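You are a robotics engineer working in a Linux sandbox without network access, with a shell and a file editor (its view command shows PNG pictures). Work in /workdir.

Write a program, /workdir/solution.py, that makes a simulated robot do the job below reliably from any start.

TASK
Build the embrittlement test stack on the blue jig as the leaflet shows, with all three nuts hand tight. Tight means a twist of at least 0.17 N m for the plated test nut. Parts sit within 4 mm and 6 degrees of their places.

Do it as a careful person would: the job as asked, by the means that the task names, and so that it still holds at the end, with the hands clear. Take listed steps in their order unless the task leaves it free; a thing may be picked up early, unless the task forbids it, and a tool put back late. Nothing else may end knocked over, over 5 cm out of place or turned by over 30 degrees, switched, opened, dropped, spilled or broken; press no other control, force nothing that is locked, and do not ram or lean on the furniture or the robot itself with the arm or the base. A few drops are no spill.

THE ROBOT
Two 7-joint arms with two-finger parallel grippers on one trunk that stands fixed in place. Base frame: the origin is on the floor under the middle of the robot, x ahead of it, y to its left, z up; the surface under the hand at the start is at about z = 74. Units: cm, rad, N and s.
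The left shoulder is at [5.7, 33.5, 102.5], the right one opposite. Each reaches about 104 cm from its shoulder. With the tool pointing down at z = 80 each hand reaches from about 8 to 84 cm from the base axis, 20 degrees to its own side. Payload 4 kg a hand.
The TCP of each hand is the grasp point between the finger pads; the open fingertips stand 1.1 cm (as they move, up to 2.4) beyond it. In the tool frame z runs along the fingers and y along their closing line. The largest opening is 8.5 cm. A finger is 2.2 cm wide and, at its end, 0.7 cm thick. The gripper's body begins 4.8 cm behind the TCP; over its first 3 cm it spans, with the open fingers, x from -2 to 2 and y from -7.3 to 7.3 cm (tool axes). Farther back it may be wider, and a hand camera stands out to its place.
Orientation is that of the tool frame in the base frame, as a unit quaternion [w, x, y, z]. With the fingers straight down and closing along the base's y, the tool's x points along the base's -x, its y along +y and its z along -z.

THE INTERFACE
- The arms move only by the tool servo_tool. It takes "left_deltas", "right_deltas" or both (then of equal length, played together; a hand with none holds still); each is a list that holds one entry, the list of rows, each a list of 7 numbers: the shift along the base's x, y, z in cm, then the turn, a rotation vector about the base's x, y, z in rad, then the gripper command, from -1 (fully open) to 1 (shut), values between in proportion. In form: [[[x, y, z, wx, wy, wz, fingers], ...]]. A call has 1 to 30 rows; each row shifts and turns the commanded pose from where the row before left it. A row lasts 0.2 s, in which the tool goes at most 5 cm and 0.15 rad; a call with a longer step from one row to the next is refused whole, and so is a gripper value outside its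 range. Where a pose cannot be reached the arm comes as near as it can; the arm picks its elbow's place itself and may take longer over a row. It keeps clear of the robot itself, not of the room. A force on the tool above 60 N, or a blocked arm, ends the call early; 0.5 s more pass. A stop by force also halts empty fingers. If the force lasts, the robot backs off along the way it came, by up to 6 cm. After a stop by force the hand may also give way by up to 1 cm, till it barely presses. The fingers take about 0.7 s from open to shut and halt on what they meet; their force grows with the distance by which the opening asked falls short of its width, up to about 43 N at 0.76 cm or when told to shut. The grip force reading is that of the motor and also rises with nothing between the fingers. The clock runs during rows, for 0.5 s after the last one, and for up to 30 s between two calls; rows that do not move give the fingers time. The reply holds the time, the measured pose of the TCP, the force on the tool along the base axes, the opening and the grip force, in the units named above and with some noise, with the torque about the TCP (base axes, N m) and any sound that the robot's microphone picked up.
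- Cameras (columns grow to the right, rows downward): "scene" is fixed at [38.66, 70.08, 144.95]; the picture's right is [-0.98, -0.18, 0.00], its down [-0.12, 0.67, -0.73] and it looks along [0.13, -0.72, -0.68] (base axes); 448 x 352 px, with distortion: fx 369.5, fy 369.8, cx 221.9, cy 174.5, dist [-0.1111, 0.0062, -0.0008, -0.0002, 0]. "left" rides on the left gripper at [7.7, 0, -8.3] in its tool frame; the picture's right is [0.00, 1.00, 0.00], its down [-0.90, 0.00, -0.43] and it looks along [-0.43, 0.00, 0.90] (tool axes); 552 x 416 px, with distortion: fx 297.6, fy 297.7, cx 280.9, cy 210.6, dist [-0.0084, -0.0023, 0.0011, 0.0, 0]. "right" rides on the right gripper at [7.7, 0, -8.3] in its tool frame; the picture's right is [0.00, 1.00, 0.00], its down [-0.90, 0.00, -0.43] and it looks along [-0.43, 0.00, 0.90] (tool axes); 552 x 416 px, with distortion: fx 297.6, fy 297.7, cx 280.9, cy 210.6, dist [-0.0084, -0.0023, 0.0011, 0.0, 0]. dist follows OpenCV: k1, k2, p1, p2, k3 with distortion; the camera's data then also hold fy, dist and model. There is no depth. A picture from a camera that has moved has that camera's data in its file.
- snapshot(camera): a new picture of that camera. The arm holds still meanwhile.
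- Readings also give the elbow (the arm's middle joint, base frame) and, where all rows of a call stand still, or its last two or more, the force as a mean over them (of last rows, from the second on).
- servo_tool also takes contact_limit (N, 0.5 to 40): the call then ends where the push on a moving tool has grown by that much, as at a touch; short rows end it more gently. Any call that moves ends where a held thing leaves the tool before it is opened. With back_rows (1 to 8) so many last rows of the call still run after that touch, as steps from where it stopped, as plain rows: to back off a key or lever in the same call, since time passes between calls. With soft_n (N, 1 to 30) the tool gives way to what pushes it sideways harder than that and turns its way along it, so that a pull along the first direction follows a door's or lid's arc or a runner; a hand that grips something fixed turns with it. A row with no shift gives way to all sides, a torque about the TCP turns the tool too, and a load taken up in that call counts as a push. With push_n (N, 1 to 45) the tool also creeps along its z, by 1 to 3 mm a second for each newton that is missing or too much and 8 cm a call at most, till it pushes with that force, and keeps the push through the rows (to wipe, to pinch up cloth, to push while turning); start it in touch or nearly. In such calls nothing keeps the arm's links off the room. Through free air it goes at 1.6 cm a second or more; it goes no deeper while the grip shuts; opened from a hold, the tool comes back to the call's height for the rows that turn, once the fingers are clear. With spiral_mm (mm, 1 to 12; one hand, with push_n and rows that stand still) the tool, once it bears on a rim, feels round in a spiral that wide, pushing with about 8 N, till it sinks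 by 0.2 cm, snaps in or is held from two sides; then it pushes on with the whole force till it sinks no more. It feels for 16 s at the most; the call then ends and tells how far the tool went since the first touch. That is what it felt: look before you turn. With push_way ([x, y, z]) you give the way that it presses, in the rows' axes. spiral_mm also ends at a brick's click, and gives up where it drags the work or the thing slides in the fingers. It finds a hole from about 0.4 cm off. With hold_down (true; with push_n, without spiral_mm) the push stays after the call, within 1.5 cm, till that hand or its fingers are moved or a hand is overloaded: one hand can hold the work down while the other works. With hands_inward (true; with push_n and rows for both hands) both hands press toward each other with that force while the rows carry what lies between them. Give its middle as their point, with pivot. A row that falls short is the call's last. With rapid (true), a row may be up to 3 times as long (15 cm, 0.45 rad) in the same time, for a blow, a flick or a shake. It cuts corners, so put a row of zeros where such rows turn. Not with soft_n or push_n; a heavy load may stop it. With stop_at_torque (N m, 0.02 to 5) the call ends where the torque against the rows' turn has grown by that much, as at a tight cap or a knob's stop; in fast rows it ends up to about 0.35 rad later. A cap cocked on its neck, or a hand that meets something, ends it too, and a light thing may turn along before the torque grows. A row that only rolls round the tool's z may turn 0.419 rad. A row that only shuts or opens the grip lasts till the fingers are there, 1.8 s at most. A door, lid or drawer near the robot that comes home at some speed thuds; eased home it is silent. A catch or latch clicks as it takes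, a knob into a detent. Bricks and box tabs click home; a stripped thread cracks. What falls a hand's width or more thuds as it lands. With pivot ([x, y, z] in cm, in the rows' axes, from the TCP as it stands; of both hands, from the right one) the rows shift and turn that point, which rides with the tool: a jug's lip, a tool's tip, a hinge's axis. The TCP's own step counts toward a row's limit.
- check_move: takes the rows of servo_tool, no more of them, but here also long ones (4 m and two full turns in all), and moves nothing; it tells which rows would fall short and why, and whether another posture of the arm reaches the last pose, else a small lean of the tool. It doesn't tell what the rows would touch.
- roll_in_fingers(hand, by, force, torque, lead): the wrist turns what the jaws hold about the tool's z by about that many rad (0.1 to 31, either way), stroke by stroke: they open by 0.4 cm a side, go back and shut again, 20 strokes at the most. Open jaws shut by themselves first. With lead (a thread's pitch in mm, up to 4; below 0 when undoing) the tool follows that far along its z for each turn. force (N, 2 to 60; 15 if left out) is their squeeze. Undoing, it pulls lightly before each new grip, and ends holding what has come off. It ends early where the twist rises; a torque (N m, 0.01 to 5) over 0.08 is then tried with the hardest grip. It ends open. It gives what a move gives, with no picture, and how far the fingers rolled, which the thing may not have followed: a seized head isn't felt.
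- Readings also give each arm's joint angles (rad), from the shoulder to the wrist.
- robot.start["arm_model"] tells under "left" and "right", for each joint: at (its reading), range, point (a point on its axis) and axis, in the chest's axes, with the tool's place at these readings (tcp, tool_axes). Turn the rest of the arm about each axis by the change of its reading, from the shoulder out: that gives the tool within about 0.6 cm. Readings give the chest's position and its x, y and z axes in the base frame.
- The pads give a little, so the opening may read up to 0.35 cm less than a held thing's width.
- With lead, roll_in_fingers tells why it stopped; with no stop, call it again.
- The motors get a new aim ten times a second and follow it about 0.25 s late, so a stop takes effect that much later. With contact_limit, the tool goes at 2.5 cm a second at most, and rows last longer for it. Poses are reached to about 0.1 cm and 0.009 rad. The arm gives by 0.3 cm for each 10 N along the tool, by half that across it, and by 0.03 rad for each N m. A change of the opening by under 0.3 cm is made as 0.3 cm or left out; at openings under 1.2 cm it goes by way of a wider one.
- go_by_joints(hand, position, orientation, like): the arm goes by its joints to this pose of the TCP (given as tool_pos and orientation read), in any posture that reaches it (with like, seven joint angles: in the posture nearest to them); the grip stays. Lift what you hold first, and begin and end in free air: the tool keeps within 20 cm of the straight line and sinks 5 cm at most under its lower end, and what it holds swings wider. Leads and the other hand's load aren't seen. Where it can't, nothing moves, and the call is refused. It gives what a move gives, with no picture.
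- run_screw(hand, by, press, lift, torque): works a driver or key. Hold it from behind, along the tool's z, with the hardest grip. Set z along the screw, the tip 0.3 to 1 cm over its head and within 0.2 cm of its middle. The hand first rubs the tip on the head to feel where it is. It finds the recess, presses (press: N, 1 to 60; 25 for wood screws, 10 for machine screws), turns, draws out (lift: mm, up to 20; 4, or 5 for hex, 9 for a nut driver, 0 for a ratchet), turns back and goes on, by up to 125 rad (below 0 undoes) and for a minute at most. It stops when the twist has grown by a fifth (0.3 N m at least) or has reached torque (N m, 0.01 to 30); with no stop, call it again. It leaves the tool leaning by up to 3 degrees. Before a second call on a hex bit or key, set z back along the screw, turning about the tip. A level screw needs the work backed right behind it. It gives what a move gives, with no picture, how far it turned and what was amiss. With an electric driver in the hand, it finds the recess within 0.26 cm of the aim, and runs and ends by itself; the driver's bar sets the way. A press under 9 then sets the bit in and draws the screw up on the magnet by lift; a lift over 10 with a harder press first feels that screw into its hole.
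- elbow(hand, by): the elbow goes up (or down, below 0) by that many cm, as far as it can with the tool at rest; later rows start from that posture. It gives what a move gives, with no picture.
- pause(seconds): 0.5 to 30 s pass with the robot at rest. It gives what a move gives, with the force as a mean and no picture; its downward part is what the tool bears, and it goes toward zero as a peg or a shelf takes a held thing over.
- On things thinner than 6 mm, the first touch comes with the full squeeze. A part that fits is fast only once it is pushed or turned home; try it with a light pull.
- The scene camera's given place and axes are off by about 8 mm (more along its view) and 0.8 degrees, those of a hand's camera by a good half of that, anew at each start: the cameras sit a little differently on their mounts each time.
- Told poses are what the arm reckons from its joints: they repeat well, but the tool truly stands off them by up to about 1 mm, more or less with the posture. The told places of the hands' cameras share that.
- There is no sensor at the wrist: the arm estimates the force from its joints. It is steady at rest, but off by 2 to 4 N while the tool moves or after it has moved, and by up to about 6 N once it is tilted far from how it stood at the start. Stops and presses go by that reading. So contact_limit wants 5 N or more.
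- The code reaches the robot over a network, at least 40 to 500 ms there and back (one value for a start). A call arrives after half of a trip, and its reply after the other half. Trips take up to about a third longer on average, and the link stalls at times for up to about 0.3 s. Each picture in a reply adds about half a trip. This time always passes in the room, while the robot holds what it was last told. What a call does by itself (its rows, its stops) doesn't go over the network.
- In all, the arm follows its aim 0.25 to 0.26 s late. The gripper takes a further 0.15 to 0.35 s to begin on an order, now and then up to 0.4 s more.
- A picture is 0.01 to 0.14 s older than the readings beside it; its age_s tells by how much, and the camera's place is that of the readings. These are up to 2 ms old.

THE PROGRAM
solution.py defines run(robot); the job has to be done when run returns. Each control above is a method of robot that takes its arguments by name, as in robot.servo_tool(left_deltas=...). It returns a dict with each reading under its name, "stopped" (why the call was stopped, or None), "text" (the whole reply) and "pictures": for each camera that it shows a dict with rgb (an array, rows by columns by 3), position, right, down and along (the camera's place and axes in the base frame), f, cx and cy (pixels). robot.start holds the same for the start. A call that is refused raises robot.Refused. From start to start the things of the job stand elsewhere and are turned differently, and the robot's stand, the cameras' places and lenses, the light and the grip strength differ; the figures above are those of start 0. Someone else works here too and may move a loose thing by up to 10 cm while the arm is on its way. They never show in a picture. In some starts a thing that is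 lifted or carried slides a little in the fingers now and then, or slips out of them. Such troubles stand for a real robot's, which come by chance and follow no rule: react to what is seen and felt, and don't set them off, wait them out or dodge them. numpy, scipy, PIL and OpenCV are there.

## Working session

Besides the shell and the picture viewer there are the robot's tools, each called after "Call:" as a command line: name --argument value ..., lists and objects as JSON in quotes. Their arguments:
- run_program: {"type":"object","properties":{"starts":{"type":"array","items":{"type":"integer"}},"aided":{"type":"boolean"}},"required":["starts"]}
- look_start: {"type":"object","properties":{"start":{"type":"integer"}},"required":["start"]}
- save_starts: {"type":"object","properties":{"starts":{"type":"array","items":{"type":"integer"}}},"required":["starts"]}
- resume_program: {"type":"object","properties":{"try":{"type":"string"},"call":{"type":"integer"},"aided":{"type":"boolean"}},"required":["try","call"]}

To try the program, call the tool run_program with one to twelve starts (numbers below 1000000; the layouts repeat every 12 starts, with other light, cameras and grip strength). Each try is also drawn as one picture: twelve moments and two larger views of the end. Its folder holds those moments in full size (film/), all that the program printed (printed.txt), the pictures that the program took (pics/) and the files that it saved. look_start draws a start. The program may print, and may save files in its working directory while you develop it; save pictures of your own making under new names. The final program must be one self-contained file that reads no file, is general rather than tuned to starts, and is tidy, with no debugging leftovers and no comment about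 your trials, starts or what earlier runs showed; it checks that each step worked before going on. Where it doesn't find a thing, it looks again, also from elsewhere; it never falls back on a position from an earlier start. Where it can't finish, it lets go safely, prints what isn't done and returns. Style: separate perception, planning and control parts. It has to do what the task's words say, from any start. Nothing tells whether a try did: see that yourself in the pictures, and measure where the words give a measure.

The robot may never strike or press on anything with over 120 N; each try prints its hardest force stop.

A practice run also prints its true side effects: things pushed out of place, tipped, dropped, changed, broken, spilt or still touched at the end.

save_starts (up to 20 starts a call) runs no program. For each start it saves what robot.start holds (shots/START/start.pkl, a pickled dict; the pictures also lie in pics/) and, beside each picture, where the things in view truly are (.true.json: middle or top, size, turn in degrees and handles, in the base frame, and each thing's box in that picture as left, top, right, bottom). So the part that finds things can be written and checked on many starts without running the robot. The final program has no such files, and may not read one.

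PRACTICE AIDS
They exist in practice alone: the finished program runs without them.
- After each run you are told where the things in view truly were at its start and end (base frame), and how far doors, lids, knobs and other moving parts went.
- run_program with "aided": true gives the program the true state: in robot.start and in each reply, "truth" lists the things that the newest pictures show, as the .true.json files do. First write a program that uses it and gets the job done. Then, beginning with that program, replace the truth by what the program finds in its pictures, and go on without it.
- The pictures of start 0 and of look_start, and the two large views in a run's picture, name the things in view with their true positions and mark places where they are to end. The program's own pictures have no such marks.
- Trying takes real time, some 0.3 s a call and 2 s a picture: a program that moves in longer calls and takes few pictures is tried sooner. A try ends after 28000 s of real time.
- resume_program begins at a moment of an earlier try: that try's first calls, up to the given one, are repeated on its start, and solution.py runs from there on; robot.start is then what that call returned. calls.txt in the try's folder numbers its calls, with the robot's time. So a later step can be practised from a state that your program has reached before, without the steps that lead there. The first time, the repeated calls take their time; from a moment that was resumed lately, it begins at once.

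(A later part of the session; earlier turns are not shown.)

```bash
cd /workdir && ls && cat build.sh && wc -l src/*.py && cat src/a_head.py src/b_shapes.py
```

```text
build.sh
dev
pics
runs
shots
solution.py
src
start0
v
#!/bin/bash
# usage: build.sh [extra files...]
cd /workdir; cat src/*.py "$@" > solution.py; python3 -m py_compile solution.py && wc -l solution.py; rm -rf __pycache__
   116 src/a_head.py
   264 src/b_shapes.py
   394 src/c_vision.py
   218 src/d_find.py
   167 src/e_world.py
   383 src/f_plan.py
   141 src/g_control.py
   465 src/h_job.py
  2148 total
"""Builds the embrittlement test stack on the blue jig.

Leaflet order: three bolts head down in the pockets, a plate, three sleeves, a plate,
three washers, three nuts turned hand tight. Lengths are in cm, angles in rad.

Parts of this file: geometry, shapes, perception, planning, control, the job.
"""
import heapq
import itertools
from collections import Counter, namedtuple
from functools import cached_property, lru_cache

import cv2
import numpy as np
from scipy import ndimage
from scipy.spatial import cKDTree
from scipy.spatial.transform import Rotation

# ======================================================================================
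# Geometry
# ======================================================================================

EX, EY, UP = np.eye(3)
DEG = np.pi / 180


def unit(v):
    v = np.asarray(v, float)
    return v / np.maximum(np.linalg.norm(v, axis=-1, keepdims=True), 1e-12)


def norm(v):
    return float(np.linalg.norm(v))


def rot(v):
    """Rotation matrix of a rotation vector."""
    return cv2.Rodrigues(np.asarray(v, float))[0]


def rotvec(R):
    return Rotation.from_matrix(R).as_rotvec()


def cross(a, b):
    return np.array([a[1] * b[2] - a[2] * b[1], a[2] * b[0] - a[0] * b[2], a[0] * b[1] - a[1] * b[0]])


def angle_between(a, b):
    return float(np.arctan2(norm(cross(a, b)), np.dot(a, b)))


def swing(a, b):
    """The smallest rotation that takes direction a to direction b."""
    return rot(unit(cross(a, b)) * angle_between(a, b))


def wrap(angle, period=2 * np.pi):
    return (angle + period / 2) % period - period / 2


def heading(angle):
    return np.array([np.cos(angle), np.sin(angle), 0.0])


def bearing(v):
    return float(np.arctan2(v[1], v[0]))


def grid(step, *halves):
    """Points a step apart that fill a box about the origin."""
    axes = [np.arange(-int(half / step), int(half / step) + 1) * step for half in halves]
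    return np.stack(np.meshgrid(*axes, indexing="ij"), -1).reshape(-1, len(halves))


class Pose:
    """Place p and axes R of a frame."""

    def __init__(self, p=(0, 0, 0), R=None):
        self.p = np.array(p, float)
        self.R = np.eye(3) if R is None else np.array(R, float)

    def __call__(self, points):
        return np.asarray(points, float) @ self.R.T + self.p

    def __matmul__(self, other):
        return Pose(self(other.p), self.R @ other.R)

    def local(self, points):
        return (np.asarray(points, float) - self.p) @ self.R

    def inverse(self):
        return Pose(-self.p @ self.R, self.R.T)

    def shifted(self, by):
        return Pose(self.p + by, self.R)

    def turned(self, R):
        return Pose(self.p, R @ self.R)

    def raised(self, by):
        return self.shifted(UP * by)

    def angle_to(self, other):
        return norm(rotvec(other.R @ self.R.T))

    @property
    def axis(self):
        return self.R[:, 2]

    @property
    def yaw(self):
        """Turn about the vertical that is left when the z axis is swung upright."""
        return bearing((swing(self.axis, UP) @ self.R)[:, 0])


# ======================================================================================
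# Shapes
# ======================================================================================

def regular_polygon(sides, across_flats):
    a = (np.arange(sides) + 0.5) * 2 * np.pi / sides
    return np.c_[np.cos(a), np.sin(a)] * across_flats / 2 / np.cos(np.pi / sides)


def rectangle(length, width):
    return np.array([[1, -1], [1, 1], [-1, 1], [-1, -1]]) * [length / 2, width / 2]


def convex_outline(points):
    return cv2.convexHull(np.float32(points))[:, 0].astype(float)


def at_height(outline, z):
    return np.c_[outline, np.full(len(outline), z)]


class Solid:
    """A convex prism along z."""

    def __init__(self, outline, low, high):
        sides = np.roll(outline, -1, 0) - outline
        self.side_normals = unit(np.c_[sides[:, 1], -sides[:, 0], np.zeros(len(sides))])
        self.normals = np.vstack([self.side_normals, UP, -UP])
        self.offsets = np.r_[np.sum(self.side_normals[:, :2] * outline, 1), high, -low]
        self.corners = np.vstack([at_height(outline, low), at_height(outline, high)])
        self.outline, self.low, self.high = outline, low, high

    def skin(self, spacing):
        """Points all over its sides and ends."""
        def steps(a, b):
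            return np.linspace(a, b, int(norm(b - a) / spacing) + 2)
        rim = np.vstack([steps(a, b)[:-1] for a, b in zip(self.outline, np.roll(self.outline, -1, 0))])
        middle = self.outline.mean(0)
        ends = [at_height(middle + share * (rim[::2] - middle), z) for share in (0.2, 0.6) for z in (self.low, self.high)]
        return np.vstack([at_height(rim, z) for z in steps(self.low, self.high)] + ends)

    def hides(self, points, eye, grow):
        """Which of the points lie behind this solid as seen from the eye."""
        room = self.offsets + grow - points @ self.normals.T
        rate = (eye - points) @ self.normals.T
        t = room / np.where(np.abs(rate) < 1e-9, 1e-9, rate)
        enters = np.where(rate < 0, t, 0).max(1)
        leaves = np.where(rate >= 0, t, 1).min(1)
        return np.maximum(enters, 0) < leaves

    def distance(self, points):
        """A lower bound of the points' distance from the solid; below 0 inside."""
        return (points @ self.normals.T - self.offsets).max(1)


class Shape:
    """Convex solids and the edges that show on them; the origin is the middle, z the axis."""

    def __init__(self, spacing):
        self.spacing = spacing
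        self.solids, self.barrels, self.holes = [], [], []
        self.edges = np.zeros((0, 13))      # place, tangent, two face normals, weight
        self.core = np.zeros((0, 3))        # points well inside the material

    def line(self, a, b, normal_a, normal_b, weight=1.0):
        count = max(2, round(norm(b - a) / self.spacing))
        t = (np.arange(count)[:, None] + 0.7) / (count + 0.4)
        rest = np.r_[unit(b - a), normal_a, normal_b, weight]
        self.edges = np.vstack([self.edges, np.c_[a + t * (b - a), np.tile(rest, (count, 1))]])

    def circle(self, radius, z, facing, rim=False, centre=(0, 0), weight=1.0):
        """A circle on a face that looks up (facing 1) or down; a rim also bounds a barrel."""
        count = round(2 * np.pi * radius / self.spacing)
        out = np.array([heading(a) for a in np.arange(count) * 2 * np.pi / count])
        face = np.tile(UP * facing, (count, 1))
        rows = np.c_[out * radius + [*centre, z], np.cross(UP, out), face, out if rim else face,
                     np.full(count, weight)]
        self.edges = np.vstack([self.edges, rows])
        return self

    def outline(self, corners, z, weight=1.0):
        """A polygon on a face that looks up."""
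        points = at_height(corners, z)
        for a, b in zip(points, np.roll(points, -1, 0)):
            self.line(a, b, UP, UP, weight)
        return self

    def block(self, corners, low, high, foot=1.0, sides=1.0, top=1.0):
        solid = Solid(corners, low, high)
        self.solids.append(solid)
        below, above, normals = at_height(corners, low), at_height(corners, high), solid.side_normals
        for i in range(len(corners)):
            self.line(above[i - 1], above[i], UP, normals[i - 1], top)
            self.line(below[i - 1], below[i], -UP, normals[i - 1], foot)
            self.line(below[i], above[i], normals[i - 1], normals[i], sides)
        return self

    def barrel(self, radius, low, high):
        self.solids.append(Solid(regular_polygon(12, 1.94 * radius), low, high))
        self.barrels.append((radius, low, high))
        return self

    def drilled(self, radius, x=0.0):
        self.holes.append((radius, x))
        return self

    def filled(self, radius, *heights):
        hoop = regular_polygon(10, 1.9 * radius)
        self.core = np.vstack([self.core] + [at_height(hoop, z) for z in heights])
        return self

    @cached_property
    def corners(self):
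        return np.vstack([solid.corners for solid in self.solids])

    @cached_property
    def skin(self):
        return np.vstack([solid.skin(0.7) for solid in self.solids])

    @cached_property
    def radius(self):
        return float(np.linalg.norm(self.corners, axis=1).max())

    def hides(self, points, eye, grow):
        return np.any([solid.hides(points, eye, grow) for solid in self.solids], 0)

    def distance(self, points):
        outside = np.min([solid.distance(points) for solid in self.solids], 0)
        return np.max([outside] + [radius - np.hypot(points[:, 0] - x, points[:, 1]) for radius, x in self.holes], 0)

    def seen_from(self, eye):
        """Places, tangents and weights of the edges that show from the eye (own frame)."""
        e = self.edges[self.edges[:, 12] > 0]
        sight = unit(eye - e[:, :3])
        shows = np.maximum(np.sum(sight * e[:, 6:9], 1), np.sum(sight * e[:, 9:12], 1)) > 0.12
        rows = [e[shows][:, [0, 1, 2, 3, 4, 5, 12]]]
        for radius, low, high in self.barrels:
            away = norm(eye[:2])
            if away > 1.3 * radius:
                count = max(1, round((high - low) * away / norm(eye) / self.spacing))
                z = low + (np.arange(count) + 0.5) / count * (high - low)
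                for side in (-1, 1):
                    x, y, _ = radius * heading(bearing(eye) + side * np.arccos(radius / away))
                    rows.append(np.array([[x, y, h, 0, 0, 1, 1] for h in z]))
        rows = np.vstack(rows)
        rows = rows[~self.hides(rows[:, :3], eye, -0.04)]
        return rows[:, :3], rows[:, 3:6], rows[:, 6]


PITCH = 5.5                 # from one bolt to the next
NUT_RUN = 1.2               # from where a nut meets the thread down to its washer
SLOTS = (-1, 0, 1)
HEXAGON = regular_polygon(6, 2.4)


def jig_shape():
    shape = Shape(0.45).block(rectangle(20, 6.96), -1.3, 0.45, foot=0.5, sides=0)
    shape.block(rectangle(17, 4.37), 0.45, 1.3, foot=0, sides=0)
    for slot in SLOTS:
        shape.outline(regular_polygon(6, 2.66) + [slot * PITCH, 0], 1.27, 0.6).drilled(1.4, slot * PITCH)
    shape.core = np.array([[x, y, 1.2] for x in (-8, -2.75, 2.75, 8) for y in (-1.6, 0, 1.6)])
    return shape


def plate_shape():
    shape = Shape(0.35).block(rectangle(15.6, 4), -0.5, 0.5, foot=0.6, sides=0.5, top=0.6)
    for slot in SLOTS:
        shape.drilled(0.92, slot * PITCH)
        for facing in (-1, 1):
            shape.circle(0.92, 0.5 * facing, facing, centre=(slot * PITCH, 0))
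    shape.core = np.array([[x, y, 0] for x in np.linspace(-7, 7, 9) for y in (-1.4, 1.4)])
    return shape


def bolt_shape():
    shape = Shape(0.2).block(HEXAGON, -3.75, -2.75, foot=0.5, sides=0.4).barrel(0.8, -2.75, 3.65)
    shape.circle(0.69, 3.74, 1, rim=True, weight=0.8).circle(0.78, -2.75, 1, weight=0.4)
    shape.circle(0.8, -0.05, 0, rim=True, weight=0.5)
    return shape.filled(0.95, -3.1).filled(0.4, -1.5, 0.8, 3)


def nut_shape():
    shape = Shape(0.18).block(HEXAGON, -0.75, 0.75, foot=0.8, sides=0.4, top=0.8)
    return shape.circle(0.78, 0.75, 1).circle(0.78, -0.75, -1).drilled(0.8).filled(1.0, -0.6, 0.6)


def tube_shape(outer, inner, height):
    shape = Shape(0.2).barrel(outer, -height / 2, height / 2).drilled(inner)
    for facing in (-1, 1):
        shape.circle(outer, facing * (height / 2 - 0.03), facing, rim=height > 1)
        shape.circle(inner, facing * height / 2, facing).filled((inner + outer) / 2, facing * height * 0.45)
    return shape


def ring_shape():
    shape = Shape(0.25).circle(1.87, 0.3, 1).circle(1.42, 0.3, 1).drilled(1.5).filled(1.65, 0.3)
    shape.solids.append(Solid(regular_polygon(12, 3.7), -0.55, 0.3))
    return shape


def rails_shape():
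    rail = rectangle(1.0, 4.4)
    return Shape(0.4).block(rail + [PITCH / 2, 0], -1.3, -0.5).block(rail - [PITCH / 2, 0], -1.3, -0.5)


def leaflet_shape():
    """The sloping card of the leaflet; x points backward, y up and z along its width."""
    profile = np.array([[-7.5, -13.0], [-7.0, -13.3], [8.0, 12.7], [7.5, 13.0]])
    card, shape = Solid(profile, -21, 21), Shape(1.2)
    shape.solids.append(card)
    face = card.corners[[0, 3, 7, 4]]
    for a, b in zip(face, np.roll(face, -1, 0)):
        shape.line(a, b, card.side_normals[3], card.side_normals[3])
    shape.core = np.array([[7.5 * up + 0.3, 13 * up, 21 * along] for up, along in grid(0.16, 1, 1)])
    shape.skin = np.array([[7.5 * up - 0.4, 13 * up, 21.5 * along / 1.5] for up, along in grid(0.075, 1.06, 1.51)])
    return shape


SHAPES = {
    "jig": jig_shape(), "plate": plate_shape(), "bolt": bolt_shape(), "nut": nut_shape(),
    "sleeve": tube_shape(1.47, 0.86, 2.5), "washer": tube_shape(1.66, 0.87, 0.4),
    "ring": ring_shape(), "rails": rails_shape(), "peg": Shape(0.4).barrel(0.9, -1.0, 0.2),
    "board": Shape(1.0).block(rectangle(66, 25), -0.5, 0.5, foot=0.3, sides=0), "leaflet": leaflet_shape(),
}


def fingertip(gap):
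    """How far the fingertips stand beyond the TCP at this opening."""
    lean = np.clip(0.656 - (8.5 - gap) / 11.43, -1, 1)
    return 5.715 * np.sqrt(1 - lean ** 2) - 3.28


ACROSS_TOOL = Pose(R=np.array([EY, UP, EX]).T)      # outlines in the tool's y and z, drawn out along its x


@lru_cache(maxsize=200)
def finger_solids(gap):
    """The finger and its linkage on the +y side, in ACROSS_TOOL axes."""
    y, z = gap / 2, fingertip(gap)
    finger = [(y, z), (y, z - 3.7), (y + 1.6, z - 3.7), (y + 1.2, z - 0.8), (y + 0.75, z)]
    wide = max(y + 3.1, 6.3)
    linkage = [(y, z - 3.7), (min(y, 0.8), -9.5), (wide, -9.5), (wide, -6.5), (y + 3.1, z - 4.7), (y + 1.6, z - 3.7)]
    return [Solid(np.array(finger), -1.1, 1.1), Solid(convex_outline(linkage), -1.9, 1.9)]


BODY_SOLIDS = [     # palm, wrist and camera, in ACROSS_TOOL axes
    Solid(rectangle(8.0, 4.0) + [0, -6.8], -2.0, 2.0),
    Solid(rectangle(9.0, 26.0) + [0, -20.8], -4.4, 4.4),
    Solid(rectangle(7.0, 5.5) + [0, -10.25], 2.0, 9.5),
]


def hand_corners(gap):
    """The corners of the hand at this opening, in the tool frame."""
    corners = ACROSS_TOOL(np.vstack([solid.corners for solid in finger_solids(gap) + BODY_SOLIDS]))
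    return np.vstack([corners, corners * [1, -1, 1]])


def hand_distance(points, gap):
    """How far each point (tool frame) is from the hand at least; below 0 inside."""
    across = np.c_[np.abs(points[:, 1]), points[:, 2], points[:, 0]]
    return np.min([solid.distance(across) for solid in finger_solids(gap) + BODY_SOLIDS], 0)
```

```bash
cd /workdir && cat src/e_world.py
```

```text
class ClothHull:
    """The room that cloth may take up: the cells that look like cloth from every side."""

    def __init__(self, board):
        self.cells = board.pose(grid(0.8, 60, 31, 7.3) + [0, -7, 7.1])
        self.sightings = np.zeros(len(self.cells), int)
        self.points = np.zeros((0, 3))

    def carve(self, views):
        for view in views:
            seen = view.shows(self.cells)
            keep = ~seen | view.covered(~opened(~view.cloth, 7), view.project(self.cells))
            self.cells, self.sightings = self.cells[keep], (self.sightings + seen)[keep]
        cells = self.cells[self.sightings > 0]
        foot = self.cells[(self.sightings > 1) & (self.cells[:, 2] < self.cells[:, 2].min() + 1)]
        self.points = cells[cKDTree(foot[:, :2]).query(cells[:, :2])[0] < 1.7] if len(foot) else foot


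class World:
    """What is known of the table top."""

    STAND = 0.8         # height of the rails and pegs on which plates and washers are kept
    STANDS = {"plate": "rails", "washer": "peg"}
    COUNTS = {"bolt": 3, "plate": 2, "sleeve": 3, "washer": 3, "nut": 3}

    def __init__(self, jig):
        self.jig, self.stack, self.things, self.stands = jig, [], [], []
        self.board = Thing("board", jig.pose @ Pose([0, 7, -1.8]))
        self.table = self.board.p[2] - 0.5
        self.hull = ClothHull(self.board)
        self.leaflet = Thing("leaflet", self.board.pose @ Pose([0, 23, 13], rot(UP * np.pi / 2) @ rot(EX * np.pi / 2)))

    def loose(self, kind):
        return best_of([t for t in self.things if t.kind == kind], None)

    def misses(self, kind):
        """Whether the place of a part of this kind is in doubt."""
        sure = [t for t in self.things if t.score > 0.8] + self.stack
        return sum(t.kind == kind for t in sure) < self.COUNTS[kind]

    def all_things(self):
        return [self.jig, self.leaflet, *self.stack, *self.things]

    def around(self, point, reach, but=None):
        return [t for t in self.all_things() if t is not but and norm((t.p - point)[:2]) < reach + t.shape.radius]

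    def coloured(self):
        return [t for t in self.all_things() if t.kind in ("jig", "leaflet", "sleeve")]

    def ground(self, points, margin=0.0):
        """Height of the table or the board under the points."""
        local = np.abs(self.board.pose.local(points))
        return self.table + 1.0 * np.all(local[..., :2] < [33 + margin, 12.5 + margin], -1)

    def in_work_area(self, point):
        along, back, _ = self.board.pose.local(point)
        return abs(along) < 58 and -38 < back < 26

    def footholds(self, kind, eye, point):
        """Places near a line of sight on which a thing could rest."""
        def at(level):
            return eye + (point - eye) * (level + 0.9 - eye[2]) / (point[2] - eye[2]) - 0.9 * UP

        levels = [self.table] if self.ground(point, -2.5) == self.table else []
        if self.ground(point, 2.0) > self.table:
            levels += [self.table + 1] + [self.table + 1 + self.STAND] * (kind in self.STANDS)
        return [at(level) for level in levels]

    def seeds(self, views, centre, reach, hints=(), see_through=()):
        """The patches that no known thing explains, the clearest first, each with the views that show it."""
        known = self.all_things() + self.stands
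        seeds = [(1.0, views[0], hint) for hint in hints]
        seeds += [(strength, view, view.on_level(uv, self.table + 1.7))
                  for view in views for uv, strength in blobs(view, self.table, known)]
        tried = []
        for _, view, seed in sorted(seeds, key=lambda s: -s[0]):
            eye = view.pose.p
            if (not self.in_work_area(seed) or any(norm(seed - old) < 1.0 for old in tried)
                    or centre is not None and norm((seed - centre)[:2]) > reach
                    or any(t.hides((seed + (seed - eye) * 0.1)[None], eye, 0.45)[0]
                           for t in self.around(seed, 12) if t.kind not in see_through)):
                continue
            tried.append(seed)
            showing = [v for v in views if v is not view and v.shows(seed[None], 12)[0]]
            yield seed, [view] + sorted(showing, key=lambda v: norm(v.pose.p - seed))[:2]

    def discover(self, views, centre=None, reach=np.inf, hints=()):
        """Identifies the things that stand or lie on the table and the board."""
        for seed, showing in self.seeds(views, centre, reach, hints):
            others, eye = self.around(seed, 12), showing[0].pose.p
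            best = max((identify(kind, self.footholds(kind, eye, seed), showing, others) for kind in RESTS), key=merit)
            if best.score > 0.5:
                self.admit(refit(best, showing, others))

    def find_fallen(self, kind, views, centre=None, reach=np.inf):
        """Looks for a missing part in any attitude, also on top of other things."""
        doubted = [t for t in self.things if t.score <= 0.8]
        self.things = [t for t in self.things if t not in doubted]
        for seed, showing in itertools.islice(self.seeds(views, centre, reach, see_through=CARRIERS), 4 + 3 * len(views)):
            if not self.misses(kind):
                break
            eye = showing[0].pose.p
            for level in (2.8, 7.5) if len(showing) > 1 else ():
                point = eye + (seed - eye) * (self.table + level - eye[2]) / (seed[2] - eye[2])
                if level < 5 or self.jig.shape.distance(self.jig.pose.local(point * [[1, 1, 0]] + self.jig.p[2] * UP))[0] < 2:
                    others = self.around(point, 12)
                    for thing in identify_fallen(kind, point, showing, others):
                        if thing.score > 0.65 and self.is_borne(thing):
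                            self.admit(refit(thing, showing, others))
        for thing in doubted:
            self.admit(thing)

    def is_borne(self, thing):
        """Whether a thing touches what could bear it, without being sunk into it."""
        skin = thing.skin
        above_ground = np.min(skin[:, 2] - self.ground(skin, -0.3))
        gaps = [t.shape.distance(t.pose.local(skin)).min() for t in self.around(thing.p, 8) + self.stands]
        on_cloth = np.any(np.linalg.norm(self.hull.points - thing.p, axis=1) < 3)
        return above_ground > -0.35 and (min([above_ground] + gaps) < 0.45 or on_cloth)

    def admit(self, thing):
        """Adds a well supported thing, unless a better supported one is in its place."""
        if thing.score < 0.6 or thing.evidence < 1.5 or not self.in_work_area(thing.p):
            return
        if thing.kind != "washer" and any(t.kind == "peg" and norm(t.p - thing.p) < 0.7 for t in self.stands):
            return
        rivals = [t for t in self.around(thing.p, thing.shape.radius) if t.overlaps(thing) or thing.overlaps(t)
                  or norm(t.p - thing.p) < 0.9 and (t.kind == "ring") == (thing.kind == "ring") and t in self.things]
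        if all(t in self.things and merit(thing) > merit(t) for t in rivals):
            self.things = [t for t in self.things if t not in rivals] + [thing]

    def review(self, views, centre, reach, wanted):
        """Brings what is known around a place up to date: things may have been moved, or been mistaken."""
        self.hull.carve(views)
        doubted = []
        for thing in [t for t in self.things if norm((t.p - centre)[:2]) < reach]:
            others, central = self.around(thing.p, 10, thing), norm(thing.p - centre) < 1
            if central or all(Trace(view, thing, others).share > 0.5 for view in views):
                self.things.remove(thing)
                thing = refit(thing, views, others)
                (doubted if thing.score < (0.9 if central else 0.8) else self.things).append(thing)
        self.discover(views, centre, reach, [thing.p for thing in doubted])
        for thing in doubted:
            self.admit(thing)
        if self.misses(wanted):
            self.find_fallen(wanted, views, centre, reach)

    def lies_on_jig(self, thing):
        along, back, up = self.jig.pose.local(thing.skin).T
        return bool(np.any((np.abs(along) < 9) & (np.abs(back) < 2.6) & (up > 1)))

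    def is_filled(self, seat):
        return any(t.kind == seat.kind and norm(t.p - seat.p) < 1 for t in self.stack)

    def seat(self, seat, part):
        self.things = [t for t in self.things if t.kind != part.kind or norm(t.p - part.p) > 1.5]
        self.stack.append(part.at(Pose(seat.p, part.pose.R)))

    def note_stands(self):
        """Notes the rails and pegs under the things that are kept on them."""
        for thing in self.things:
            kind, height = self.STANDS.get(thing.kind), thing.skin[:, 2].min() - self.table - 1
            known = any(t.kind == kind and norm(t.p - thing.p) < thing.shape.radius + 2 for t in self.stands)
            if kind and not known and abs(height - self.STAND) < 0.25 and thing.score > 0.8:
                self.stands.append(Thing(kind, thing.pose))
```

```bash
cd /workdir && cat src/f_plan.py
```

```text
# ======================================================================================
# Planning
# ======================================================================================

SIDES = {"left": 1, "right": -1}
DOWN = np.diag([-1.0, 1.0, -1.0])       # fingers down, closing along y
FLIP = Pose(R=np.diag([1.0, -1.0, -1.0]))
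OPEN = 8.5
BOLT_TOP = 7.95                         # above the middle of the jig


def attitude(yaw, lean):
    """Tool axes from the turn about the vertical and the rotation that then leans the tool."""
    return rot(lean) @ rot(UP * yaw) @ DOWN


class Reach:
    """Where one arm can put its tool, and how it gets there without winding up its wrist."""

    def __init__(self, start, side):
        model = start["arm_model"][side]
        shoulder, elbow, wrist = np.array(model["point"])[1::2]
        self.side, self.sign = side, SIDES[side]
        self.shoulder = start["chest position"] + shoulder @ np.array(start["chest axes"])
        self.upper, self.fore, self.hand = norm(elbow - shoulder), norm(wrist - elbow), norm(model["tcp"] - wrist)

    def span(self, tool):
        """From the shoulder to the wrist."""
        return tool.p - self.hand * tool.axis - self.shoulder

    def slack(self, tool):
        return self.upper + self.fore - norm(self.span(tool))

    def wrist(self, tool):
        """Twist of the forearm, bend of the wrist and spin of the last joint, when the elbow is up."""
        span = self.span(tool)
        length, hinge = norm(span), unit(cross(UP, span))
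        dip = np.arccos(np.clip((self.fore ** 2 + length ** 2 - self.upper ** 2) / (2 * self.fore * length), -1, 1))
        forearm = rot(hinge * dip) @ span
        knuckle = cross(forearm, tool.axis)
        x, y, _ = knuckle @ tool.R
        spin = (self.sign * np.arctan2(-x, y) + 0.6) % (2 * np.pi) - 0.6
        return angle_between(hinge, knuckle), angle_between(forearm, tool.axis), spin

    def angles(self, tool):
        """The lean, and the yaw as it lies within the last joint's travel."""
        lean = unit(cross(tool.axis, UP)) * angle_between(tool.axis, -UP)
        about = bearing(self.span(tool)) + self.sign * self.wrist(tool)[2]
        return lean, about + wrap(bearing(-rot(-lean) @ tool.R[:, 0]) - about)

    def strain(self, tool, lift=0.0):
        """How awkward a pose is, with the room to lift the tool from it; infinite out of reach."""
        slack = min(self.slack(tool), self.slack(tool.raised(lift)) + 0.3)
        if slack < 1.2 or norm(self.span(tool)) < 32:
            return np.inf
        twist, bend, spin = np.divide(self.wrist(tool), DEG)
        if not (twist < 100 and 15 < bend < 110 and 10 < spin < 310):
            return np.inf
        return (0.3 * max(0, 5 - slack) + 0.03 * max(0, twist - 50) + 0.05 * max(0, 35 - bend)
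                + 0.04 * max(0, 35 - spin, spin - 285) + 0.002 * spin)

    def within(self, tool):
        """The pose, drawn toward the shoulder if it lies too far out."""
        inward = -unit(self.span(tool) * [1, 1, 0])
        return tool.shifted(inward * 1.2 * max(0, 0.9 - self.slack(tool)))

    def path(self, waypoints, step, turn):
        """Poses along the waypoints, from the first to the last, evenly spaced and at most a step and a turn apart."""
        marks = []
        for i, pose in enumerate(waypoints):
            lean, yaw = self.angles(pose)
            if i and waypoints[i - 1].angle_to(pose) < 0.45:
                yaw = marks[-1][3] + wrap(yaw - marks[-1][3])
            marks.append(np.r_[pose.p, yaw, lean])
        legs = [max(norm(leg[:3]) / step, (abs(leg[3]) + norm(leg[4:])) / turn, 1e-6) for leg in np.diff(marks, axis=0)]
        times = np.r_[0, np.cumsum(legs)]
        even = np.linspace(0, times[-1], int(times[-1]) + 2)
        return [Pose(mark[:3], attitude(mark[3], mark[4:]))
                for mark in np.transpose([np.interp(even, times, column) for column in np.transpose(marks)])]


class Room:
    """The obstacles near a place."""

    def __init__(self, world, centre, reach, but=None):
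        def near(points):
            return points[np.linalg.norm(points[:, :2] - centre[:2], axis=1) < reach + 0.8 * (points[:, 2] - world.table)]
        things = world.around(centre, reach + 8, but) + world.stands + [world.board]
        self.world = world
        self.hard = near(np.vstack([thing.skin for thing in things]))
        self.soft = near(world.hull.points)

    def headroom(self, tool, gap):
        """Height of the hand above the table or the board."""
        corners = tool(hand_corners(gap))
        return float(np.min(corners[:, 2] - self.world.ground(corners, 0.1)))

    def clearance(self, tool, gap, load=None, cloth_too=False):
        points = np.vstack([self.hard, self.soft]) if cloth_too else self.hard
        points = tool.local(points)
        points = points[points[:, 2] < (5 if load is None else 14)]
        if not len(points):
            return 3.0
        nearest = hand_distance(points, gap).min()
        if load is not None:
            nearest = min(nearest, load.shape.distance(load.pose.local(points)).min())
        return min(float(nearest), 3.0)

    def cloth_cost(self, tool, gap):
        """Grows with the cloth that the hand would push into or have between its fingers."""
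        points = tool.local(self.soft)
        points = points[points[:, 2] < 3.5]
        if not len(points):
            return 0.0
        pinched = (np.abs(points[:, 0]) < 1.7) & (np.abs(points[:, 1]) < gap / 2 + 1.2) & (points[:, 2] > -2)
        return 1.2 * np.sqrt(np.sum(hand_distance(points, gap) < 0.5) + 6 * np.sum(pinched))

    def cloth_in_sight(self, eye, target):
        sight = unit(eye - target)
        rel = self.soft - target
        return bool(np.any((rel @ sight > 1.5) & (np.linalg.norm(np.cross(rel, sight), axis=1) < 0.7)))


def lowest(tool, gap, load=None):
    """Height of the lowest point of the hand and what it holds."""
    points = hand_corners(gap) if load is None else np.vstack([hand_corners(gap), load.pose(load.shape.corners)])
    return float(tool(points)[:, 2].min())


def route(reach, world, start, goal, gap, load):
    """Waypoints from one tool pose to another: up, across, and down.

    An empty hand stays above everything that could stand on the table. A part is carried no higher
    than what is known to be in its way.
    """
    low = load is not None and not world.misses("bolt")
    floor = world.table + 4.8 if low else world.jig.p[2] + BOLT_TOP + 1.3
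    room = Room(world, (start.p + goal.p) / 2, norm(goal.p - start.p) / 2 + 12)
    poses = reach.path([start, goal], 3.0, 0.3)
    heights = []
    for pose in poses:
        least = max(0, floor - lowest(pose, gap, load))
        lifts = (lift for lift in least + np.arange(0, 18, 1.0)
                 if room.clearance(reach.within(pose.raised(lift)), gap, load, cloth_too=True) > 1.2)
        heights.append(pose.p[2] + (least if pose in (poses[0], poses[-1]) else next(lifts, least + 18)))
    heights = ndimage.maximum_filter1d(heights, 3)
    steps = np.abs(np.subtract.outer(*[np.arange(len(poses))] * 2))
    heights = np.max(heights - (2.5 if load else 0.5) * steps, 1)
    return [reach.within(pose.raised(height - pose.p[2])) for pose, height in zip(poses, heights)] + [goal]


def viewpoint(reach, world, start, target, distance, taken=(), spin=None):
    """A tool pose that has the target in the middle of the picture, from a side not yet taken."""
    outward = bearing(target - reach.shoulder)
    room = Room(world, target, distance)
    yaw_now = reach.angles(start)[1]
    options = []
    for farther, lean, turn in itertools.product((0, 4, 9, 15), (0, 12, 24), range(30, 301, 30)):
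        yaw = outward + reach.sign * turn * DEG
        R = attitude(yaw, heading(outward - np.pi / 2) * lean * DEG)
        sight = -R @ MOUNT.axis
        tool = Pose(target + (distance + farther) * sight - R @ MOUNT.p, R)
        cost = reach.strain(tool) + 0.15 * farther + 0.03 * lean
        cost += 0.2 * abs(yaw - yaw_now) if spin is None else 0.03 * abs(turn - spin)
        cost += sum(8 * max(0, 1 - angle_between(sight, old - target) / 0.55) for old in taken)
        if cost < np.inf and lowest(tool, OPEN) > world.table + 10.5:
            options.append((cost + 3 * room.cloth_in_sight(tool(MOUNT.p), target), tool))
    for _, tool in sorted(options, key=lambda option: option[0]):
        if room.clearance(tool, OPEN, cloth_too=True) > 1.5:
            return tool
    return None


# A way to hold a kind of thing: the place on its axis, how far the fingertips go beyond it, the
# stretch of the axis along which it can be pinched, its width there, the closing directions
# (degrees from its x axis), a cost, and the frame that all this refers to if it isn't the thing's own.
Hold = namedtuple("Hold", "z depth low high width turns cost frame", defaults=[Pose()])
ALL_ROUND, FLATS, CORNERS = range(0, 360, 15), range(0, 360, 60), range(30, 360, 60)
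HOLDS = {
    "bolt": [Hold(2.5, 1.15, -2.7, 3.6, 1.6, ALL_ROUND, 0), Hold(0.8, 1.0, -2.7, 3.6, 1.6, ALL_ROUND, 0.6),
             Hold(-1.3, 1.0, -2.7, 3.6, 1.6, ALL_ROUND, 1.2), Hold(-3.4, 0.9, -3.75, -2.75, 2.4, FLATS, 2),
             Hold(-3.4, 0.9, -3.75, -2.75, 2.77, CORNERS, 2.5)],
    "plate": [Hold(0, 0.42, -0.5, 0.5, 4.0, (90, 270), 0.9 * abs(x), Pose(x * EX)) for x in np.linspace(-6.6, 6.6, 13)]
    + [Hold(1.2, 0.9, -2, 2, 1.0, (90, 270), 3 + 0.9 * abs(x), Pose(x * EX, rot(EX * roll * DEG)))
       for x in (0, -2.75, 2.75) for roll in (-90, 90)],
    "sleeve": [Hold(0, 0.65, -1.25, 1.25, 2.9, ALL_ROUND, 0), Hold(0, -0.15, -1.25, 1.25, 2.9, ALL_ROUND, 0.8)],
    "washer": [Hold(0, 0.32, -0.2, 0.2, 3.2, ALL_ROUND, 0)],
    "nut": [Hold(0, 0.45, -0.75, 0.75, 2.4, FLATS, 0), Hold(0, 0.0, -0.75, 0.75, 2.4, FLATS, 1.5),
            Hold(0, 0.45, -0.75, 0.75, 2.77, CORNERS, 1), Hold(0, 0.0, -0.75, 0.75, 2.77, CORNERS, 2.5)],
}
SLANTS = [0] + [side * angle for angle in (5, 10, 15, 22, 30, *range(40, 141, 10)) for side in (-1, 1)]
SEAT_TURNS = {"bolt": FLATS, "plate": (0, 180)}
SEAT_SLANT = {"nut": 4, "washer": 12}   # degrees between the tool and the axis; 18 for the others
LET_GO_TILT = {"bolt": 3, "sleeve": 14}  # degrees from which a thing falls onto its foot; 24 for the others
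DETOUR = 6.0                            # cost of setting a thing down to take it anew

Grasp = namedtuple("Grasp", "reach tool opening width load")
Placing = namedtuple("Placing", "cost seat goal")
Shove = namedtuple("Shove", "cost reach start end")


def upright_in_hand(load):
    """The same held thing, with its axis toward the wrist if both its ends are alike."""
    return load.at(load.pose @ FLIP) if load.kind != "bolt" and load.pose.axis[2] > 0 else load


def can_seat(load):
    """Whether a thing is held straight enough to go onto the stack."""
    load = upright_in_hand(load)
    on_flats = abs(wrap(bearing(load.pose.R[1]), np.pi / 3)) < 0.15
    return angle_between(load.pose.axis, -UP) < SEAT_SLANT.get(load.kind, 18) * DEG and (on_flats or load.kind != "nut")


def hover_height(world, goal, load):
    """How far above its goal a thing is held to be looked at: just clear of the bolts."""
    return world.jig.p[2] + BOLT_TOP + 1.6 - load.at(goal).skin[:, 2].min()


class Placer:
    """Chooses where a held thing goes: into one of the free seats, or to a clear spot on the table."""

    def __init__(self, world, seats, spoilt=()):
        self.world, self.seats = world, seats
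        self.at_jig = Room(world, world.jig.p, 16)
        spots = world.board.pose(at_height(grid(3.0, 18, 4.6) + [0, -22], -0.5))
        middle = spots.mean(0)
        self.at_spots = Room(world, middle, 35)
        taken = np.vstack([self.at_spots.hard, self.at_spots.soft, *spoilt])
        free = cKDTree(taken[:, :2]).query(spots[:, :2])[0]
        merit = np.minimum(free, 9) - 0.08 * np.abs(spots[:, 1])
        self.spots = [spots[merit.argmax()]]
        self.spots.append(spots[np.argmax(merit - 20 * (np.linalg.norm(spots - self.spots[0], axis=1) < 8))])

    def seatings(self, reach, load):
        for seat in self.seats if can_seat(load) else ():
            lift = hover_height(self.world, seat.pose, load)
            for turn in SEAT_TURNS.get(load.kind, ALL_ROUND):
                goal = seat.pose @ Pose(R=rot(UP * turn * DEG))
                yield Placing(reach.strain(goal @ load.pose.inverse(), lift), seat, goal)

    def set_downs(self, reach, load):
        held = DOWN @ load.pose.R
        slant = angle_between(held[:, 2], UP)
        hinge = unit(cross(UP, held[:, 2]))
        most = LET_GO_TILT.get(load.kind, 24) * DEG
        tilts = [(0, 0)] + [(share * most, 1.5 * share) for share in (0.5, 1) if slant > 0.5]
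        if slant > 0.7 and load.kind in ("bolt", "sleeve", "nut"):
            tilts.append((RESTS[load.kind][1][0] * DEG, 1.3 * DETOUR))
        if load.kind == "plate" and abs(held[1, 2]) > 0.9:      # held by its faces: let go of on a long edge
            tilts.append((48 * DEG, 2))
        for tilt, cost in tilts:
            if abs(tilt - slant) < 58 * DEG:
                R = rot(hinge * (tilt - slant)) @ held
                foot = (load.shape.corners @ R.T)[:, 2].min()
                for spot, turn in itertools.product(self.spots, range(0, 360, 30)):
                    goal = Pose(spot - UP * foot, rot(UP * turn * DEG) @ R)
                    strain = reach.strain(goal @ load.pose.inverse(), 9)
                    yield Placing(DETOUR + cost + 2 * abs(tilt - slant) ** 2 + strain, None, goal)

    def placings(self, reach, load, width):
        """The ways to put a thing (upright in the hand) down, the cheapest first."""
        gap = width + 1.0
        for options in (self.seatings, self.set_downs):
            for placing in sorted((p for p in options(reach, load) if p.cost < np.inf), key=lambda p: p.cost):
                room = self.at_jig if placing.seat else self.at_spots
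                tool = (placing.goal @ load.pose.inverse()).raised(0.6)
                if room.headroom(tool, gap) > 0 and room.clearance(tool, gap, None if placing.seat else load) > 0.05:
                    yield placing


def grip_poses(thing):
    """Tool poses that pinch a thing, each with its hold and a cost."""
    for hold in HOLDS[thing.kind]:
        frame = thing.pose @ hold.frame
        axis = frame.axis
        if thing.kind == "bolt" and axis[2] > 0.7 and hold.z < 2:
            continue
        first = frame.R[:, 0] if hold.turns is not ALL_ROUND or axis[2] > 0.99 else unit(cross(axis, UP))
        for turn in hold.turns:
            closing = rot(axis * turn * DEG) @ first
            roll = abs(np.arcsin(np.clip(closing[2], -1, 1))) / DEG
            for slant in SLANTS if roll < (36 if hold.turns is not ALL_ROUND else 20) else ():
                along = rot(closing * slant * DEG) @ -axis
                lean = angle_between(along, -UP) / DEG
                if lean < 58:
                    tcp = frame.p + hold.z * axis + (hold.depth - fingertip(hold.width)) * along
                    tool = Pose(tcp, np.array([cross(closing, along), closing, along]).T)
                    yield tool, hold, hold.cost + 0.04 * lean + 0.05 * roll


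def way_out(tool):
    """The most upward direction in which the fingers can slide past a thing."""
    closing = tool.R[:, 1]
    return unit(UP - closing[2] * closing)


def workable_grasp(reach, room, thing, tool, hold):
    """The grasp at this pose, kept off the table, and its cost; None if it can't be made."""
    out = way_out(tool)
    least = 0.12 if thing.kind in ("washer", "plate") else 0.25
    tool = tool.shifted(out * max(0, least - room.headroom(tool, hold.width)) / out[2])
    load = thing.at(tool.inverse() @ thing.pose)
    line = (load.pose @ hold.frame)(np.outer(np.linspace(hold.low, hold.high, 40), UP))
    pinched = np.mean((np.abs(line[:, 0]) < 1.1) & (line[:, 2] < fingertip(hold.width))) * (hold.high - hold.low)
    share = pinched / min(hold.high - hold.low, 1.6)
    if share < 0.45 or hand_distance(load.skin, hold.width + 0.5).min() < 0.08:
        return None
    options = []
    for spare, cost in ((1.8, 0), (1.2, 0.3), (0.7, 1.2)):
        opening = hold.width + spare
        clear = room.clearance(tool, opening)
        if clear > 0.1 and room.headroom(tool, opening) > 0.1:
            cost += 4 * max(0, 0.6 - clear) + 4 * max(0, 0.8 - share) + room.cloth_cost(tool, opening)
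            options.append((cost, Grasp(reach, tool, opening, hold.width, load)))
    return min(options, key=lambda option: option[0], default=None)


def cost_of_repeating(tool, failed):
    return sum(3 for old in failed if norm(old.p - tool.p) < 2 and old.angle_to(tool) < 0.4)


def grasps(reaches, room, thing, placer, failed=()):
    """Grasps of a thing with the best placing that each allows, and their cost; the cheapest first."""
    order, queue = itertools.count(), []
    for tool, hold, cost in grip_poses(thing):
        detour = 0 if can_seat(thing.at(tool.inverse() @ thing.pose)) else DETOUR
        cost += cost_of_repeating(tool, failed)
        for reach in reaches:
            total = cost + reach.strain(tool, 9) + 0.01 * abs(thing.p[1] - reach.shoulder[1])
            if total < np.inf:
                queue.append((total + detour, next(order), "pose", detour, (reach, room, thing, tool, hold)))
    heapq.heapify(queue)
    while queue:
        cost, _, stage, detour, item = heapq.heappop(queue)
        if stage == "pose":
            option = workable_grasp(*item)
            if option:
                heapq.heappush(queue, (cost + option[0], next(order), "grasp", detour, option[1]))
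        elif stage == "grasp":
            placing = next(placer.placings(item.reach, upright_in_hand(item.load), item.width), None)
            if placing:
                heapq.heappush(queue, (cost - detour + placing.cost, next(order), "whole", 0, (item, placing)))
        else:
            yield *item, cost


def push_poses(room, thing, way):
    """Poses of the shut fingers just behind a thing that is to be pushed along a level way."""
    across = cross(UP, way)
    line = thing.skin[np.abs((thing.skin - thing.p) @ across) < 1.2]
    rear = line[line @ way < np.min(line @ way) + 0.7]
    tip = thing.p + way * np.min((rear - thing.p) @ way)
    tip[2] = max(rear[:, 2].min() + 0.1, room.world.ground(tip, 3.0) + 0.3)
    for quarter, aside in itertools.product(range(4), (0, -0.5, 0.5)):
        tool = Pose(tip + aside * across + fingertip(0) * UP, attitude(bearing(way) + quarter * np.pi / 2, np.zeros(3)))
        behind = (tool.shifted(-way * back) for back in np.arange(1.5, 4.5, 0.3))
        yield from itertools.islice((t for t in behind if hand_distance(t.local(thing.skin), 0).min() > 0.4), 1)


def shoves(reaches, world, thing, placer, failed=()):
    """Strokes that push a cornered thing to where it can be grasped, the cheapest first."""
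    def sinks_into(things):
        return any(moved.shape.distance(moved.pose.local(t.skin)).min() < -0.3 for t in things)

    room, others, options = Room(world, thing.p, 26, thing), world.around(thing.p, 22, thing), []
    for way in (heading(world.jig.pose.yaw + turn * DEG) for turn in range(0, 360, 30)):
        starts, drag = [(reach, start) for start in push_poses(room, thing, way) for reach in reaches], 0.0
        for length in np.arange(0, 13.6, 1.5):
            moved = thing.at(thing.pose.shifted(way * length))
            starts = [(reach, start) for reach, start in starts if room.clearance(start.shifted(way * length), 0) > 0.2
                      and reach.strain(start.shifted(way * length), 9) < np.inf]
            if not starts or length and sinks_into(others):
                break
            drag += 0.4 + sinks_into(world.stands)
            if length % 3 == 0 < length:
                *_, outlook = next(grasps(reaches, room, moved, placer), [40 - length])
                for reach, start in starts:
                    cost = outlook + drag + reach.strain(start, 9) + cost_of_repeating(start, failed)
                    cost += norm(cross(way, (start.p - thing.p) * [1, 1, 0]))
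                    options.append(Shove(cost, reach, start, start.shifted(way * (length + 0.5))))
    return sorted(options, key=lambda shove: shove.cost)
```

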